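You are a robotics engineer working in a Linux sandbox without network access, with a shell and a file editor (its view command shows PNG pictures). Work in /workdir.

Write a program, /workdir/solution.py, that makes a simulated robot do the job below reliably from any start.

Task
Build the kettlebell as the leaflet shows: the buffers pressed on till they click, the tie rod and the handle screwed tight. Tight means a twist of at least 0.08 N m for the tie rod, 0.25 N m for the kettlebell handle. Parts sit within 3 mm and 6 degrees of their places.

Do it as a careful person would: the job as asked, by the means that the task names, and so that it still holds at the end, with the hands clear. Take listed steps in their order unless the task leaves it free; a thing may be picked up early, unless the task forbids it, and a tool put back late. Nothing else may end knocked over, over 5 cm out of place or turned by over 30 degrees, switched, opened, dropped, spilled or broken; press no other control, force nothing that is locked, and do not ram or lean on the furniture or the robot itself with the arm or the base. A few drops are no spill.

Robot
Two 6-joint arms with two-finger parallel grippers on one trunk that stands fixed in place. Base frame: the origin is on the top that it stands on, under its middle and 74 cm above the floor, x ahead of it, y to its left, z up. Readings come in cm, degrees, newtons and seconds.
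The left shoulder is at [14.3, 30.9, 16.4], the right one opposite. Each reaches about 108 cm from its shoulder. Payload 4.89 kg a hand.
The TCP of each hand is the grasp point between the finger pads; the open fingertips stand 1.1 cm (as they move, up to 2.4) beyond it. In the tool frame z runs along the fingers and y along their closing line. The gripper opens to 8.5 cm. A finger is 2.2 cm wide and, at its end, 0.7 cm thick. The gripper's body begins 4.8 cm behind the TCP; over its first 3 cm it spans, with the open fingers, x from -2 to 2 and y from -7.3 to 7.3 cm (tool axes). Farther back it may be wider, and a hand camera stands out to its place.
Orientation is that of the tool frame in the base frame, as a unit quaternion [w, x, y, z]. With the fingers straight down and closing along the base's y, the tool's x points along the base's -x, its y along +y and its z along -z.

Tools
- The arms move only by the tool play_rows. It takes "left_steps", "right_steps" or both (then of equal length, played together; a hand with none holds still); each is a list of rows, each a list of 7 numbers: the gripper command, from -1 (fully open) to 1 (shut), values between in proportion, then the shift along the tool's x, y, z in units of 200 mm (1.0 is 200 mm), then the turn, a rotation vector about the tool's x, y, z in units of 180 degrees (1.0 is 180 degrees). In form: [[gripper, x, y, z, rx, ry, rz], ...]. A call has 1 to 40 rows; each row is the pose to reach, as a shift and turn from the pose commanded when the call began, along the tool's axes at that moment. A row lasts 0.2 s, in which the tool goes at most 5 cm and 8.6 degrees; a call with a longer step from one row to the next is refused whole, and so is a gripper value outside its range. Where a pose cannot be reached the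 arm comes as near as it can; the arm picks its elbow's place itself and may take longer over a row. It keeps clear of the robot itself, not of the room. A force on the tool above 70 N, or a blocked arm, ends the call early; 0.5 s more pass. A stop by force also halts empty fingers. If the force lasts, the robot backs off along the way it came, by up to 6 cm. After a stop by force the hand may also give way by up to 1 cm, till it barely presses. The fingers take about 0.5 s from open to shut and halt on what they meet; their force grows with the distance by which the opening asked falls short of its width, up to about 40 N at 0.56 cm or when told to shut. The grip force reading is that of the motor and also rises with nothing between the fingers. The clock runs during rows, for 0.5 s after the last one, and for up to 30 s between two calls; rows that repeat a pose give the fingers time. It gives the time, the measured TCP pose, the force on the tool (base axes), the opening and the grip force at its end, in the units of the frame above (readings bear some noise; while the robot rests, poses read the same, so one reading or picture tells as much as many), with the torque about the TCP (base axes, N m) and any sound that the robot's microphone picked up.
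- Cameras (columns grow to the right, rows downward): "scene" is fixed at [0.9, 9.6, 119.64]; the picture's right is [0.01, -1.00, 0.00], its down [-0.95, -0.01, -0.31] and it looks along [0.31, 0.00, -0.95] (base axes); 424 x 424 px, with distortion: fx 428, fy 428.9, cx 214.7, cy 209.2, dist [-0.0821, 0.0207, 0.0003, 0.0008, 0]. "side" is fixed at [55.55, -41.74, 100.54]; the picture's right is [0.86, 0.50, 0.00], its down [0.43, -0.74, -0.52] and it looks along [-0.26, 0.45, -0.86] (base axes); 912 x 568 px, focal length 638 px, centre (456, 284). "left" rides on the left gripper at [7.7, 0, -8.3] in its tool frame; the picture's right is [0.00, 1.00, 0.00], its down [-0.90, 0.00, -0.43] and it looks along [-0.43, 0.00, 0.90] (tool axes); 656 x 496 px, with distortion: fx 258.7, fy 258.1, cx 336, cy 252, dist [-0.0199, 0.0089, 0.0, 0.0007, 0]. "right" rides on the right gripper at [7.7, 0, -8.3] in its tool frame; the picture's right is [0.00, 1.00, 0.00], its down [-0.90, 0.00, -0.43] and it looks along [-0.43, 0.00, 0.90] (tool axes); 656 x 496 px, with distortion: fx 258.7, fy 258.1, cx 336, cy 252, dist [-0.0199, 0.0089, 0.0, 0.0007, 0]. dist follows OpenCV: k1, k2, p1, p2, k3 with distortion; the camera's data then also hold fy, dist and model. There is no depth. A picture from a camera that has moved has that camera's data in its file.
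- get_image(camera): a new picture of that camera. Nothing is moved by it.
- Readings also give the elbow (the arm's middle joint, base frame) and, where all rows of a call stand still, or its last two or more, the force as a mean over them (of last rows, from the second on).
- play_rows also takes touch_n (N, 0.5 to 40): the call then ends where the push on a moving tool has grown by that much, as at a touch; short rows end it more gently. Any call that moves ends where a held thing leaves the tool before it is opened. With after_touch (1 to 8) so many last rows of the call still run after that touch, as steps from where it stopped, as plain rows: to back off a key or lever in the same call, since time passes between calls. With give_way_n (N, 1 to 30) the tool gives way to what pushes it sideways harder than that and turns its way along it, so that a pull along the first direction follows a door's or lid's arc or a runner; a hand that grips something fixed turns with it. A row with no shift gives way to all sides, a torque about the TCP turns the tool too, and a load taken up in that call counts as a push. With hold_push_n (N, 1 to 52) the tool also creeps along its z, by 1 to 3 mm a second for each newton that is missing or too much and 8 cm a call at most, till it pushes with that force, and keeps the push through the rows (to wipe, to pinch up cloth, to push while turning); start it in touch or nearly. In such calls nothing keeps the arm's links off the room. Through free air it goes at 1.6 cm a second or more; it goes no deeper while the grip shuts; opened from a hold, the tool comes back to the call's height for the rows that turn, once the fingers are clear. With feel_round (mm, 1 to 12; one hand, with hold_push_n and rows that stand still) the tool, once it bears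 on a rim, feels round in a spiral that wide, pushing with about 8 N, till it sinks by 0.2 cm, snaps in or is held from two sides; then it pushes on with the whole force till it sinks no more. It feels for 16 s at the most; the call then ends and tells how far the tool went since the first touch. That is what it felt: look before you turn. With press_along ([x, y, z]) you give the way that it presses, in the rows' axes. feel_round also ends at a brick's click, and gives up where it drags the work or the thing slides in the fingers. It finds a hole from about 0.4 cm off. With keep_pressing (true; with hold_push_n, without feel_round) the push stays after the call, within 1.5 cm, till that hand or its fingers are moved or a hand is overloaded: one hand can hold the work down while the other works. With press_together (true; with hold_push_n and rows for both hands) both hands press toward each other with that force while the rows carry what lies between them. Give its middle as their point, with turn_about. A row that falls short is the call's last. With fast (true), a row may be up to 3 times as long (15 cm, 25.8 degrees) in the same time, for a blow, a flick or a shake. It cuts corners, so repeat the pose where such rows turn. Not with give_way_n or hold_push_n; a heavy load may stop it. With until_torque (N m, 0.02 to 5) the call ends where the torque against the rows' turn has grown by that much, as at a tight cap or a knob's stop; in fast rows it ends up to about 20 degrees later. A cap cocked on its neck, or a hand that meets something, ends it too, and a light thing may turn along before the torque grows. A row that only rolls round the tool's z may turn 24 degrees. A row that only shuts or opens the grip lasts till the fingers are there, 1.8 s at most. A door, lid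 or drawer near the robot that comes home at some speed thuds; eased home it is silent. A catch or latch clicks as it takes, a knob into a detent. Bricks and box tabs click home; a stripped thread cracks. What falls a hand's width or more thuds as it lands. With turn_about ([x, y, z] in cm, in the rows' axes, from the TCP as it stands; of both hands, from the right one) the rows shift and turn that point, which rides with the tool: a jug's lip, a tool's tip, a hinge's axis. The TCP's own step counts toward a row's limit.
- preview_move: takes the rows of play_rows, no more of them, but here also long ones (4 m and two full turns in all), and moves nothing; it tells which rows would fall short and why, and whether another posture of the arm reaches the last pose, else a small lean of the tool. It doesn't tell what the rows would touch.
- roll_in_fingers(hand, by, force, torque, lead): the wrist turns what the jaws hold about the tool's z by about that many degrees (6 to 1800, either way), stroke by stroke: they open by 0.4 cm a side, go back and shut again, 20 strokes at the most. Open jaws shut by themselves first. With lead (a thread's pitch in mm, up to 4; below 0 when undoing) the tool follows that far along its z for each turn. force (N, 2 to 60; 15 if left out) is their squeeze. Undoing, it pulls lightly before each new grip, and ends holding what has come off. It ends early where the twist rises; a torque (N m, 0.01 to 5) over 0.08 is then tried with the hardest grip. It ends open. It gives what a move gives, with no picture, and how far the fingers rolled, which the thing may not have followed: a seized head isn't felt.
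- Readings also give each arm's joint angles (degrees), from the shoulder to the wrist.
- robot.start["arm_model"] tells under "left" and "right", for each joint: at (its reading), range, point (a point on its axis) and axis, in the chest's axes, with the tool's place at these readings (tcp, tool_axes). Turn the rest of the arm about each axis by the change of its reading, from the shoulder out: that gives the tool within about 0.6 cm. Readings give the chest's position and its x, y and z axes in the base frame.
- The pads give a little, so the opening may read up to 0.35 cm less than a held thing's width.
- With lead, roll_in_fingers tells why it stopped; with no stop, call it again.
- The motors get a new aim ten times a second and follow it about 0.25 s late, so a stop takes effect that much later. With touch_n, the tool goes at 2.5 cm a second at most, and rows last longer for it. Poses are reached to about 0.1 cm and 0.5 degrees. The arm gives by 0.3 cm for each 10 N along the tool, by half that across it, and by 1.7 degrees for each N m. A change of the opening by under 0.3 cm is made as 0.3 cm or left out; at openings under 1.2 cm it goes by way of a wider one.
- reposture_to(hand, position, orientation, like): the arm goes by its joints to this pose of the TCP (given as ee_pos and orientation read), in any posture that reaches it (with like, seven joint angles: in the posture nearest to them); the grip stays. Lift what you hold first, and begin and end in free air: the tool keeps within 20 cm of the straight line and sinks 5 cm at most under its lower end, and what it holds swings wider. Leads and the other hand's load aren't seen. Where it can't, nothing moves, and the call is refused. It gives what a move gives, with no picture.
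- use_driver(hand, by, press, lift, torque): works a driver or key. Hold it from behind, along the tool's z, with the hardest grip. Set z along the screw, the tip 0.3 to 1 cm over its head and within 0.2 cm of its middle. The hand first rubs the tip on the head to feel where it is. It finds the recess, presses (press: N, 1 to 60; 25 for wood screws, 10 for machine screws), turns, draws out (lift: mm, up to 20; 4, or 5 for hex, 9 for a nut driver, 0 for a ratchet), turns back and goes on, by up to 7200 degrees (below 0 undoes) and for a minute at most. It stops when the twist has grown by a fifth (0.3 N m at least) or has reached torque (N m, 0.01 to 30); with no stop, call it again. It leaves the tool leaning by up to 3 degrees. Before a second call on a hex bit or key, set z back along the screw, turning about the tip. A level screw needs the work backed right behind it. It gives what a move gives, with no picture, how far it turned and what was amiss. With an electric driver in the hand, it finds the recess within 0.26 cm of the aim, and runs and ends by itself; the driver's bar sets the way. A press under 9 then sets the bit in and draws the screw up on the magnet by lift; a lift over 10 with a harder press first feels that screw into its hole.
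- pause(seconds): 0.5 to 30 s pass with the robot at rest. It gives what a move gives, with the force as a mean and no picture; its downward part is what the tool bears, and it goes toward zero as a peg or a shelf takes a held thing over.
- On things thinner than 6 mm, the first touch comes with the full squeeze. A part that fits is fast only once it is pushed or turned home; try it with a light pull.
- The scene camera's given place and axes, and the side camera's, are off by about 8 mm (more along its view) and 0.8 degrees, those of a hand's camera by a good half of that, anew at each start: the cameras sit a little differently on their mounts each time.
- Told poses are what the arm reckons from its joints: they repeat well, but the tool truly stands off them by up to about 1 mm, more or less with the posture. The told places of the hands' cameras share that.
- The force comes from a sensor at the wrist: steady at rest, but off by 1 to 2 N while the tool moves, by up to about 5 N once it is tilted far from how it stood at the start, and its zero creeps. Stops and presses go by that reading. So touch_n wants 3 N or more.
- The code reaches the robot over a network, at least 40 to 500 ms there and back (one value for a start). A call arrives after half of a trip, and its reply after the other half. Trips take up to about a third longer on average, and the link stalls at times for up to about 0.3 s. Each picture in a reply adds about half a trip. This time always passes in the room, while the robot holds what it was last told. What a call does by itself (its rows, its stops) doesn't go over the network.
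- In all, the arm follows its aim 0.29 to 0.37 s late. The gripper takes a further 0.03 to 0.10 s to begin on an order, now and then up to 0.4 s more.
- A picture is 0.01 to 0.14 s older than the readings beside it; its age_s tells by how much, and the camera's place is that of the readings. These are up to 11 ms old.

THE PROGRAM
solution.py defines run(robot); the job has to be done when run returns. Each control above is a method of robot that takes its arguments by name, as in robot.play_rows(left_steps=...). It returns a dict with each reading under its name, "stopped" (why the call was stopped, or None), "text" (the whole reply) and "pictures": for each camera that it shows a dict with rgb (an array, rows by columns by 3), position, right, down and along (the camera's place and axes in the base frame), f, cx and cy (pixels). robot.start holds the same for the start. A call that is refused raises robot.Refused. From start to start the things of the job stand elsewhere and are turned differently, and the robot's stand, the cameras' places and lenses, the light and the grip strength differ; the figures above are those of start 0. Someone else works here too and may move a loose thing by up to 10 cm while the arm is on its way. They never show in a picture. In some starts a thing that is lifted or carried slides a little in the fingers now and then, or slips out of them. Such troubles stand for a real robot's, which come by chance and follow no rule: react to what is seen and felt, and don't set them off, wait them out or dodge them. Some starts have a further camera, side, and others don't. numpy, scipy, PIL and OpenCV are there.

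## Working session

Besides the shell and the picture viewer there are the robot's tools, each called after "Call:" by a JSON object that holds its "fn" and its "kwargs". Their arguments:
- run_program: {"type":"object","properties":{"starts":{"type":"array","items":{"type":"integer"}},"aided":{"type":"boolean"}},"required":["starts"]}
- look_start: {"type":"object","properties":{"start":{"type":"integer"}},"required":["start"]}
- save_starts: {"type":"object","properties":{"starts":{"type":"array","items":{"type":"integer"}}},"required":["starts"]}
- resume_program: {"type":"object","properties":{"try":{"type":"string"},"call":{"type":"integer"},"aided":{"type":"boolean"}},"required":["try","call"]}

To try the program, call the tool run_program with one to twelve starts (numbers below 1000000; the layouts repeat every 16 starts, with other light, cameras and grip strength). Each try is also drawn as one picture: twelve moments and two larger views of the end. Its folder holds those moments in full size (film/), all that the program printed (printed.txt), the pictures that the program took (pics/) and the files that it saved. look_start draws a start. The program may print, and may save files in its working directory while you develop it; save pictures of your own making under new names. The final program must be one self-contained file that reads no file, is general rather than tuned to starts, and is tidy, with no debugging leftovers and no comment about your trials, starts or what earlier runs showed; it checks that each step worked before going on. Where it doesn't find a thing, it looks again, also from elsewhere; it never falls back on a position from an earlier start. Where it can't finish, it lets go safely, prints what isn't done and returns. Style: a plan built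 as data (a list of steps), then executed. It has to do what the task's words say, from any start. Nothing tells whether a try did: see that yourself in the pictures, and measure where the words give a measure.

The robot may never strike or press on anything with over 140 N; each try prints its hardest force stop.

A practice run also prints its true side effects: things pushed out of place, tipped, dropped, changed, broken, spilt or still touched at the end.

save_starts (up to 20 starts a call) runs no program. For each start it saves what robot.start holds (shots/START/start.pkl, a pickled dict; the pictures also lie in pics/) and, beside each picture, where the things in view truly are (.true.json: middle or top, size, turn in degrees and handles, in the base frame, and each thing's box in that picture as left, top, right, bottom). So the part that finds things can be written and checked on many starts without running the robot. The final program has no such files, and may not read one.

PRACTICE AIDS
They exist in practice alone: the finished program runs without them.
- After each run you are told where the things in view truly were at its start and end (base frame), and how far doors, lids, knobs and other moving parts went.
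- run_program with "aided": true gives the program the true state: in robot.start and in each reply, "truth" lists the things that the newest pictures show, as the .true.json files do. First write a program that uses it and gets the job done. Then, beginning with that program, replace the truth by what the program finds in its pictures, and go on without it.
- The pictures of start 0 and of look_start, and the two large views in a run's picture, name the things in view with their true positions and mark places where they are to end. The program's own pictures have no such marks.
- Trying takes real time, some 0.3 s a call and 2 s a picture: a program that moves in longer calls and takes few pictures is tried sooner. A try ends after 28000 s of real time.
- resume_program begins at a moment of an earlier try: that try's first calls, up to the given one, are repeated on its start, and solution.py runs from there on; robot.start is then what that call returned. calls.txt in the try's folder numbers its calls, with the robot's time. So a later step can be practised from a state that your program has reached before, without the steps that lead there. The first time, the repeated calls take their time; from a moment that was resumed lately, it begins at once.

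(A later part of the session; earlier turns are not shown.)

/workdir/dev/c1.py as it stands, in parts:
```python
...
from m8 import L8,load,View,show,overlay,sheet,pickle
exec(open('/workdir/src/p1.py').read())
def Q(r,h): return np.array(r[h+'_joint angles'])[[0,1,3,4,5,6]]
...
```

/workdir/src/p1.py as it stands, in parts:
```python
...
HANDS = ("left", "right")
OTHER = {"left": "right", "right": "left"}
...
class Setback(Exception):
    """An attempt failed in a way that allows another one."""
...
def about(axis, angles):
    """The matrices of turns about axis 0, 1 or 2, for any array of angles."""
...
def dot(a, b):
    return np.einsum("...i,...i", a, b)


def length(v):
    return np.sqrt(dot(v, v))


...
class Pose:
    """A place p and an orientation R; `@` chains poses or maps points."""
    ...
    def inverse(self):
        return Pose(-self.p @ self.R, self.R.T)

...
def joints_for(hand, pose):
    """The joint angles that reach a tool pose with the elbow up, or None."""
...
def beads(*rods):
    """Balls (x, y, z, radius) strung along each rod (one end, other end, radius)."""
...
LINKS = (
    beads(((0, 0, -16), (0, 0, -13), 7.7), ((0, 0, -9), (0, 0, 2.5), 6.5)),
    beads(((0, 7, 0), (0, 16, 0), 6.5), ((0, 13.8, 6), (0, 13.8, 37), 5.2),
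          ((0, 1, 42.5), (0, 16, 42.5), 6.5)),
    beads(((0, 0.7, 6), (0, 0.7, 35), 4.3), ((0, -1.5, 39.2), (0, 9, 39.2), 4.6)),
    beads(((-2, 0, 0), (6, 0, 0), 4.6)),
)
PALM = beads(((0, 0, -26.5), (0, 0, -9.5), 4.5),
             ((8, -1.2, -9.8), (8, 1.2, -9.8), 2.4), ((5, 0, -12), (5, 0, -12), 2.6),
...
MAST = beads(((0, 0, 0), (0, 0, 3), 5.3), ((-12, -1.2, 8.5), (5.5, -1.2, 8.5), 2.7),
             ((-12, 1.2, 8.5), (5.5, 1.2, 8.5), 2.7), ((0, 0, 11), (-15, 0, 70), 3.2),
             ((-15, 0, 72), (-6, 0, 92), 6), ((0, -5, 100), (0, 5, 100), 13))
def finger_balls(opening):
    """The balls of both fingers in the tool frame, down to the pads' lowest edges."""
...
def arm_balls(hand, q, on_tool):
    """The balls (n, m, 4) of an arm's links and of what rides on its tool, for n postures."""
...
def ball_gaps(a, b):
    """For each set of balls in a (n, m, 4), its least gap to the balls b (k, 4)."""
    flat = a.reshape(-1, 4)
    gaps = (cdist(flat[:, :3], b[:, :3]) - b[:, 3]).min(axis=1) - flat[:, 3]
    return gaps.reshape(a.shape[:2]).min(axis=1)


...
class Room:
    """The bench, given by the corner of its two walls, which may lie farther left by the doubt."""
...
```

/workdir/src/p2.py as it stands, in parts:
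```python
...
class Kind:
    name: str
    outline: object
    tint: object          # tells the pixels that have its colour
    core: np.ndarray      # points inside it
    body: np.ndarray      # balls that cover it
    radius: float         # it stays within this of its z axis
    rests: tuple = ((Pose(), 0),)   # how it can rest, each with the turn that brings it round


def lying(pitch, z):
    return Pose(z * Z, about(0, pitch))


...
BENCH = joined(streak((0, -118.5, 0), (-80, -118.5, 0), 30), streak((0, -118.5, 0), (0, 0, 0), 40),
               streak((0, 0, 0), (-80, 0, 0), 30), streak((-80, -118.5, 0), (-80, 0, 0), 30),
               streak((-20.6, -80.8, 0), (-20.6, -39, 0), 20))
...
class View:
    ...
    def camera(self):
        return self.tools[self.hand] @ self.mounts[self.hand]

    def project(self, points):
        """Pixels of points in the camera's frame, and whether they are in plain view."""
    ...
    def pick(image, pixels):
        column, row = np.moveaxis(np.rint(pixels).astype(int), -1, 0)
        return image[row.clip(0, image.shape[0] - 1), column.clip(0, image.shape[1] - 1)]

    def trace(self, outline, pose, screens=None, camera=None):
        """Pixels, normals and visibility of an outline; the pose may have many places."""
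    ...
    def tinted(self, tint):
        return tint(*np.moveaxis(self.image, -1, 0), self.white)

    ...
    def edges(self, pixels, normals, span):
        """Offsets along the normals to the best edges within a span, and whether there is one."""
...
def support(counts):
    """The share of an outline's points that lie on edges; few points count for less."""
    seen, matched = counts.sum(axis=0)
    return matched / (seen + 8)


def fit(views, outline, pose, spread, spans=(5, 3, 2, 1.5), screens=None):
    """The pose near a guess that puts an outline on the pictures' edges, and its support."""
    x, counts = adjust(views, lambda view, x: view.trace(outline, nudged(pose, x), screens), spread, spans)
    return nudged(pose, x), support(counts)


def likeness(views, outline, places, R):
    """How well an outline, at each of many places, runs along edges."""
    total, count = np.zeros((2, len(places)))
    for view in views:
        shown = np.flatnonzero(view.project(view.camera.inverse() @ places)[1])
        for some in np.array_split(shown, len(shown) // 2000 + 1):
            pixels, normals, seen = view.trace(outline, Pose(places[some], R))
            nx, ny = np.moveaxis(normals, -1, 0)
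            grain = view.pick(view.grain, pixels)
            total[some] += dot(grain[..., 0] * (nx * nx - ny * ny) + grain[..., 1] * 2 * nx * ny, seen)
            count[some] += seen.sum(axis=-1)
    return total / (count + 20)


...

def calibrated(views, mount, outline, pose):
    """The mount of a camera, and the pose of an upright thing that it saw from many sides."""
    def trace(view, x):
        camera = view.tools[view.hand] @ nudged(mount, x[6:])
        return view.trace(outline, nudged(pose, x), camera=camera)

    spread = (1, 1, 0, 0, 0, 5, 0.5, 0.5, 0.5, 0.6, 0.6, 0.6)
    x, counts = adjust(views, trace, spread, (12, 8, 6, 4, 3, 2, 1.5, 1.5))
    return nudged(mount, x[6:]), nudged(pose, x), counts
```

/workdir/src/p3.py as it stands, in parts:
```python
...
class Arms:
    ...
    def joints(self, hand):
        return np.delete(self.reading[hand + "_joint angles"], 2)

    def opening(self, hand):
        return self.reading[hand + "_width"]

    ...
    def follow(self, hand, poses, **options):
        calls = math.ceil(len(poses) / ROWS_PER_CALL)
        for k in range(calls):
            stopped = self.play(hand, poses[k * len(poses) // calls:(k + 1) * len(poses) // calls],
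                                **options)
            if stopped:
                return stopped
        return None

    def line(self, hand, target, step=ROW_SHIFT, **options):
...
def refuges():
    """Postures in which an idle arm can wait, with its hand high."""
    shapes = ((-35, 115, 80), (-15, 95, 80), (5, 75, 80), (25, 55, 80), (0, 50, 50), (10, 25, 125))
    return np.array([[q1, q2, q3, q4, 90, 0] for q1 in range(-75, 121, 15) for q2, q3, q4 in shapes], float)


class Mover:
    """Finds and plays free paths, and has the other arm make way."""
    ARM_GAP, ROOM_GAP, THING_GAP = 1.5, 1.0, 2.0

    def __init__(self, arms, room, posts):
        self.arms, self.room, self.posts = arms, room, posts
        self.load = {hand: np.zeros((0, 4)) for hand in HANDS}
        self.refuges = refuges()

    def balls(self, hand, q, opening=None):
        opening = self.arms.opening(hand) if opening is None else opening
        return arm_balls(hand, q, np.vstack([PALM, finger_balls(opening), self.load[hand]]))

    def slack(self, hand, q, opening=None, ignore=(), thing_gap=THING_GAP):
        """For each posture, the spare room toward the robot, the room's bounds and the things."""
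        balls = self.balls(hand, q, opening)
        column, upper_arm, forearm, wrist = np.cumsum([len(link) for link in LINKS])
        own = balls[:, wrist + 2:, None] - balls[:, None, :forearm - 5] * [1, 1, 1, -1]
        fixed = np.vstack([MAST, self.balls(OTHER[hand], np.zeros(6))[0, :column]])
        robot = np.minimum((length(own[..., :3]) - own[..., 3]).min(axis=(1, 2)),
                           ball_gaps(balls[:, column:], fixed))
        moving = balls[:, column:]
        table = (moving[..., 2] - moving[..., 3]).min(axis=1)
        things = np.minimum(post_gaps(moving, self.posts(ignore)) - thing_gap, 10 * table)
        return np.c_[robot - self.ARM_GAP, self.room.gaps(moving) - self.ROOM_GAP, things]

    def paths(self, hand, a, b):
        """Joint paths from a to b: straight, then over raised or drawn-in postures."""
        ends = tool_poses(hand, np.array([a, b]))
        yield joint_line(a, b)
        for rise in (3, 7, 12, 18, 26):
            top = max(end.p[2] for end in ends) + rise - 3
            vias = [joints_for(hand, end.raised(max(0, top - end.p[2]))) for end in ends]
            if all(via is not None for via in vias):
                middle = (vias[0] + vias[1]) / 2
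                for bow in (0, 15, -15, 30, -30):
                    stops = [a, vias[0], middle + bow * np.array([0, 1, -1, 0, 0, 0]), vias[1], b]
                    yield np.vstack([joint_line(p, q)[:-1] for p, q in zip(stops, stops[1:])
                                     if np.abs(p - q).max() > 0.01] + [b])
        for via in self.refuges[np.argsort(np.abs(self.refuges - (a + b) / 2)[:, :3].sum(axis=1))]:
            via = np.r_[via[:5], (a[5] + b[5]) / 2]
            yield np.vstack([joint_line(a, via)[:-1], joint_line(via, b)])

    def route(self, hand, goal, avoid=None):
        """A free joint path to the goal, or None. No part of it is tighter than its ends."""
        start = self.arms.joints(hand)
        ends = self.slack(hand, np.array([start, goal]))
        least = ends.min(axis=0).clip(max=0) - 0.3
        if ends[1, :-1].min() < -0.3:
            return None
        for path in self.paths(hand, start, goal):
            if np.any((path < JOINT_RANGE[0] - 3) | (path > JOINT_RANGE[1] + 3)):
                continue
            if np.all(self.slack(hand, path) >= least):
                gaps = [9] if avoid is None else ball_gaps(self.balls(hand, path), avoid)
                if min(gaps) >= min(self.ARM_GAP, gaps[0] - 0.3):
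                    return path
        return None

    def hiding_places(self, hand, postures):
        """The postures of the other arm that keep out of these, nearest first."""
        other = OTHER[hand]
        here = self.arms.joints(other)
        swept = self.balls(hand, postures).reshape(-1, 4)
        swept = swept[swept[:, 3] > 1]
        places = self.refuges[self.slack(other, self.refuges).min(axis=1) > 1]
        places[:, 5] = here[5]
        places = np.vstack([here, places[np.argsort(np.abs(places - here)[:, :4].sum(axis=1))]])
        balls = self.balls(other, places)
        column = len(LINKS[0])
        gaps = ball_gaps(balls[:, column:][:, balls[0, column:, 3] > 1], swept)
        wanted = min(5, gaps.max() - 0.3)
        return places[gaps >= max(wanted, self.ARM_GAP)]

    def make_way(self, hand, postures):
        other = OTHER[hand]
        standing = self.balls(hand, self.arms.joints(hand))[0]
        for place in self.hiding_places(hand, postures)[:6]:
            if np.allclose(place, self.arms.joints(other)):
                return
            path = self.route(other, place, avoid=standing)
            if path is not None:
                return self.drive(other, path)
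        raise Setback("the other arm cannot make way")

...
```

```bash
cd /workdir && python3 - <<'E'
s=open('src/p2.py').read()
a=s.index('def likeness(');b=s.index('def calibrated(')
s=s[:a]+'''def likeness(views, outline, middle, places, R):
    """How well an outline, at each of many places, runs along edges."""
    total, count = np.zeros((2, len(places)))
    for view in views:
        shown = np.flatnonzero(view.project(view.camera.inverse() @ (places + R @ middle))[1])
        for some in np.array_split(shown, len(shown) // 2000 + 1):
            pixels, normals, seen = view.trace(outline, Pose(places[some], R))
            nx, ny = np.moveaxis(normals, -1, 0)
            grain = view.pick(view.grain, pixels)
            total[some] += dot(grain[..., 0] * (nx * nx - ny * ny) + grain[..., 1] * 2 * nx * ny, seen)
            count[some] += seen.sum(axis=-1)
    return total / (count + 20)


def table_grid(low, high, cell):
    return np.dstack(np.meshgrid(*map(np.arange, low, high, (cell, cell)), 0, indexing="ij"))


def search(views, kind, rest, period, low, high, tries, screens=None):
    """Poses in which a kind may rest between two corners, each with its support.
    Its colour narrows down the places and turns; among these its outline decides."""
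    cell, margin = 0.5, 20
    grid = table_grid(np.subtract(low, margin * cell), np.add(high, margin * cell), cell)
    hits, looks = np.zeros((2, *grid.shape[:2]))
    for view in views:
        pixels, seen = view.project(view.camera.inverse() @ (grid + (rest @ kind.middle) * Z))
        hits += seen & view.pick(view.tinted(kind.tint), pixels)
        looks += seen
    hull = hits / (looks + 0.1)
    if kind.tint is dark:
        hull += 0.25 - ndimage.uniform_filter(hull, 61).clip(0.25)
    places = grid[margin:-margin, margin:-margin] + rest.p
    best, turns = np.zeros((2, *places.shape[:2]))
    for yaw in np.arange(0, max(period, 1), 7.5):
        R = about(2, yaw) @ rest.R
        cells = np.rint((kind.core - kind.middle) @ R[:2].T / cell).astype(int) + margin
        gate = np.mean([hull[i:i + len(best), j:j + best.shape[1]] for i, j in cells], axis=0) > 0.7
        score = np.zeros(best.shape)
        score[gate] = likeness(views, kind.outline, kind.middle, places[gate] - R @ kind.middle * [1, 1, 0], R)
        turns[score > best], best = yaw, np.maximum(best, score)
    peaks = np.argwhere((best > 0.08) & (best == ndimage.maximum_filter(best, 7)))
    found = []
    for peak in sorted(map(tuple, peaks), key=lambda peak: -best[peak])[:tries]:
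        R = about(2, turns[peak]) @ rest.R
        guess = Pose(places[peak] - R @ kind.middle * [1, 1, 0], R)
        found.append(fit(views, kind.outline, guess, (1, 1, 0, 0, 0, 8 * bool(period)), screens=screens))
    return found


def bench_corner(views):
    places = table_grid((56, 46), (82, 80), 0.5).reshape(-1, 3)
    score = likeness(views, BENCH, np.array([-40, -60, 0]), places, np.eye(3))
    return places[score.argmax(), :2] if score.max() > 0.25 else None


'''+s[b:]
s=s.replace('''    rests: tuple = ((Pose(), 0),)   # how it can rest, each with the turn that brings it round
''','''    rests: tuple = ((Pose(), 0),)   # how it can rest, each with the turn that brings it round

    @property
    def middle(self):
        return self.core.mean(axis=0)
''')
open('src/p2.py','w').write(s)

s=open('src/p3.py').read()
a=s.index('class Mover:');b=s.index('    def paths(')
s=s[:a]+'''class Mover:
    """Finds and plays free paths, and has the other arm make way."""
    ARM_GAP, ROOM_GAP, THING_GAP, CLOSE_GAP = 1.5, 1.0, 2.0, 0.4

    def __init__(self, arms, obstacles):
        self.arms, self.obstacles = arms, obstacles
        self.room, self.floor = Room(), 18.0
        self.load = {hand: NO_BALLS for hand in HANDS}
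        self.refuges = refuges()
        self.fixed = {hand: np.vstack([MAST, self.balls(OTHER[hand], np.zeros(6))[0, :COLUMN]])
                      for hand in HANDS}

    def balls(self, hand, q, opening=None):
        """An arm as it is now, or empty with this opening."""
        load = self.load[hand] if opening is None else NO_BALLS
        return arm_balls(hand, q, np.vstack([PALM, finger_balls(opening or self.arms.opening(hand)), load]))

    def standing(self, hand):
        return self.balls(hand, self.arms.joints(hand))[0]

    def slack(self, hand, q, opening=None, ignore=()):
        """For each posture, the spare room toward the robot, the room's bounds, the things and the
        floor of travel. Given an opening, it is that of a hand at work close to things."""
        balls = self.balls(hand, q, opening)
        moving = balls[:, COLUMN:]
        own = balls[:, WRIST + 2:, None] - balls[:, None, :FOREARM_END - 5] * [1, 1, 1, -1]
        robot = np.minimum((length(own[..., :3]) - own[..., 3]).min(axis=(1, 2)),
                           ball_gaps(moving, self.fixed[hand]))
        things = ball_gaps(moving, self.obstacles(ignore)) - (self.CLOSE_GAP if opening else self.THING_GAP)
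        height = (moving[..., 2] - moving[..., 3]).min(axis=1)
        return np.c_[robot - self.ARM_GAP, self.room.gaps(moving) - self.ROOM_GAP, things,
                     20 * height if opening else height - self.floor]

    def merit(self, hand, poses, opening=None, ignore=()):
        """How roomy a row of tool poses is, and how near the arm; None where it isn't free."""
        postures = [joints_for(hand, pose) for pose in poses]
        if any(q is None for q in postures):
            return None
        slack = self.slack(hand, np.array(postures), opening, ignore).min(axis=0)
        way = np.abs(postures[0] - self.arms.joints(hand))
        return None if slack.min() < 0 else slack.clip(max=2.5).sum() - way.max() / 150 - way[1] / 100

'''+s[b:]
s=s.replace("if ends[1, :-1].min() < -0.3:","if ends[1, :-2].min() < -0.5:")
s=s.replace('''        column = len(LINKS[0])
        gaps = ball_gaps(balls[:, column:][:, balls[0, column:, 3] > 1], swept)''','''        gaps = ball_gaps(balls[:, COLUMN:][:, balls[0, COLUMN:, 3] > 1], swept)''')
s=s.replace('''        standing = self.balls(hand, self.arms.joints(hand))[0]
''','').replace("avoid=standing)","avoid=self.standing(hand))")
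s=s.replace('''        if stopped:
            raise Setback(stopped)

    def travel''','''        if stopped:
            raise Setback(stopped)

    def travel''')
open('src/p3.py','w').write(s)
s=open('src/p1.py').read()
s=s.replace('''PALM = beads(''','''COLUMN, _, FOREARM_END, WRIST = np.cumsum([len(link) for link in LINKS])
NO_BALLS = np.zeros((0, 4))
PALM = beads(''')
s=s.replace("gaps = (cdist(flat[:, :3], b[:, :3]) - b[:, 3]).min(axis=1) - flat[:, 3]","gaps = (cdist(flat[:, :3], b[:, :3]) - b[:, 3]).min(axis=1, initial=99) - flat[:, 3]")
open('src/p1.py','w').write(s)
E
cat dev/e7.py dev/e8.py dev/e9.py; grep -h -i -E "hold_push|feel|left the|slip" -r runs/*/calls.txt | cut -c1-300 | head
```

```text
def run(robot):
    b=Bot(robot);A=np.array
    h='right';base=A([34.05,-.60,0])
    def look(n,name,near,c=None):
        b.snap(c or h,n);b.last=robot.pause(seconds=.5);tr(b,name,near)
    b.grip[h]=1;b.grip['left']=0.2
    p,R=b.pose(h);boss=A([34.113,-.572,19.09]);ax=boss-A([34.243,-.555,9.926]);ax/=np.linalg.norm(ax)
    C=rv(np.degrees(np.cross(ax,[0,0,1])));off=C@(p-boss);R=C@R
    b.fine(h,base+off+[0,0,19],R,1);b.say(h,'fix')
    for z in(17.5,16.9,16.3,15.5):
        b.line(h,base+off+[0,0,z],R,step=.3,touch_n=10);b.say(h,'in');look('sh_in%g'%z,'top shell',base)
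    b.jaws(h,6);b.say(h,'rel');look('sh_rel','top shell',base)
    b.line(h,base+[3,0,27],down(0));look('sh_top','top shell',base);look('sh_side','top shell',base,'side')
    p=A([44.852,-45.108,2.212]);H=Rot.from_euler('ZXY',[9.71,-6.4,0],degrees=True).as_matrix()
    s,sg=1,1
    t=A([s*1.78,8.07,0]);t/=np.linalg.norm(t);n=A([0,0,1.]);z=-(n+t)/2**.5;y=np.cross(n,t)*sg
    G=np.c_[np.cross(y,z),y,z];g=A([s*5.95,3.5,0])-z*1.4
    b.go(h,[44,-38,26],down(0));b.jaws(h,5);b.say(h,'end')
    # weigh it by the top bar
    top=p+H@[0,8.07,0]
    b.line(h,top+[0,0,8],down(9.71));b.line(h,[*top[:2],2.75],down(9.71),step=1.5);b.say(h,'at');b.jaws(h,0);b.say(h,'grip')
    b.line(h,[*top[:2],14],down(9.71),step=1.5);b.say(h,'lift');b.snap(h,'ha_held');b.snap('side','ha_side');b.last=robot.pause(seconds=2);b.say(h,'lift')
def run(robot):
    b=Bot(robot);A=np.array
    h='right';o='left';base=A([34.05,-.60,0])
    def look(n,c): b.snap(c,n);b.last=robot.pause(seconds=.5)
    b.grip[h]=-0.18;b.grip['left']=0.2
    p=A([44.852,-45.108,2.212]);H=Rot.from_euler('ZXY',[9.71,-6.4,0],degrees=True).as_matrix()
    g=A([0,-.2,.85])
    b.line(h,p+H@(g+[0,0,8]),H@DOWN);b.line(h,p+H@g,H@DOWN,step=1.5);b.say(h,'at');b.jaws(h,0);b.say(h,'grip');look('g0',h)
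    b.line(h,p+H@g+[0,0,12],H@DOWN,step=2);b.say(h,'lift');look('g1',h)
    H=rx(45);p=A([38,-29,9.])
    b.go(h,p+H@g+[0,0,5],H@DOWN);b.line(h,p+H@g,H@DOWN);b.say(h,'offer');look('g2',h)
    top=p+H@[0,8.07,0];Rl=rx(-45)@DOWN
    b.jaws(o,5)
    b.go(o,[34,0,38],down(0));b.go(o,top+H@[0,9,0],Rl);b.say(o,'near');look('t0',o)
    b.line(o,top+H@[0,.8,0],Rl,step=1.5);b.say(o,'at');look('t1',o);look('t1s','side')
    b.jaws(o,0);b.say(o,'grip');b.say(h,'giver')
    b.jaws(h,5);b.say(o,'after');b.say(h,'giver');look('g3',h)
    b.line(h,p+H@(g+[0,0,9]),H@DOWN);look('g4',h)
    b.line(o,top+[0,0,8],down(0));b.say(o,'up');look('t2',o);look('g5',h)
    b.line(h,A([42,-40,24.]),rx(50)@DOWN);look('g6',h)
    for i,y in enumerate((-90,-45,45,90)):
        b.line(o,top+[0,0,8],down(y));look(f'i{i}',h)
def run(robot):
    b=Bot(robot);A=np.array
    h='left';o='right';base=A([34.10,-.55,0])
    def look(n,c): b.snap(c,n);b.last=robot.pause(seconds=.5);tr(b,'kettlebell handle',base)
    b.grip[o]=-0.18;b.grip[h]=1
    tip=A([-.16,.155,10.58]);Hin=rv([-.8,.3,0])
    def P(z,yaw):
        R=down(yaw)@Hin.T;return base+[0,0,z]-R@tip,R
    b.line(h,b.pose(h)[0]+[0,0,8]);b.line(h,*P(19,90));b.say(h,'over')
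    b.line(o,A([42,-17,26.]),rx(50)@DOWN);look('o0',o)
    b.fine(h,*P(17.6,90),1);look('o1',o)
    b.line(h,*P(15.8,90),step=.25,touch_n=5);b.say(h,'touch');look('o2',o)
    z=(b.pose(h)[0]+b.pose(h)[1]@tip)[2];print(z)
    b.rows(h,[P(z-.0125*k*.667,90-20*k) for k in range(1,10)],hold_push_n=5);b.say(h,'turn');look('o3',o)
    b.jaws(h,5);b.say(h,'open');look('o4',o)
    z=b.pose(h)[0][2]
    for i in range(20):
        b.line(h,base+[0,0,z+4.5],down(-90));b.line(h,base+[0,0,z+4.5],down(90),turn=23);b.line(h,base+[0,0,z],down(90))
        b.jaws(h,0);b.say(h,'grip')
        b.rows(h,[(base+[0,0,z-.075*k/9],down(90-20*k)) for k in range(1,10)],until_torque=.35);b.say(h,'turn');z-=.075
        st=b.last['stopped']
        if st or i%4==0: look(f'p{i}',o)
        if st: break
        b.jaws(h,5)
```

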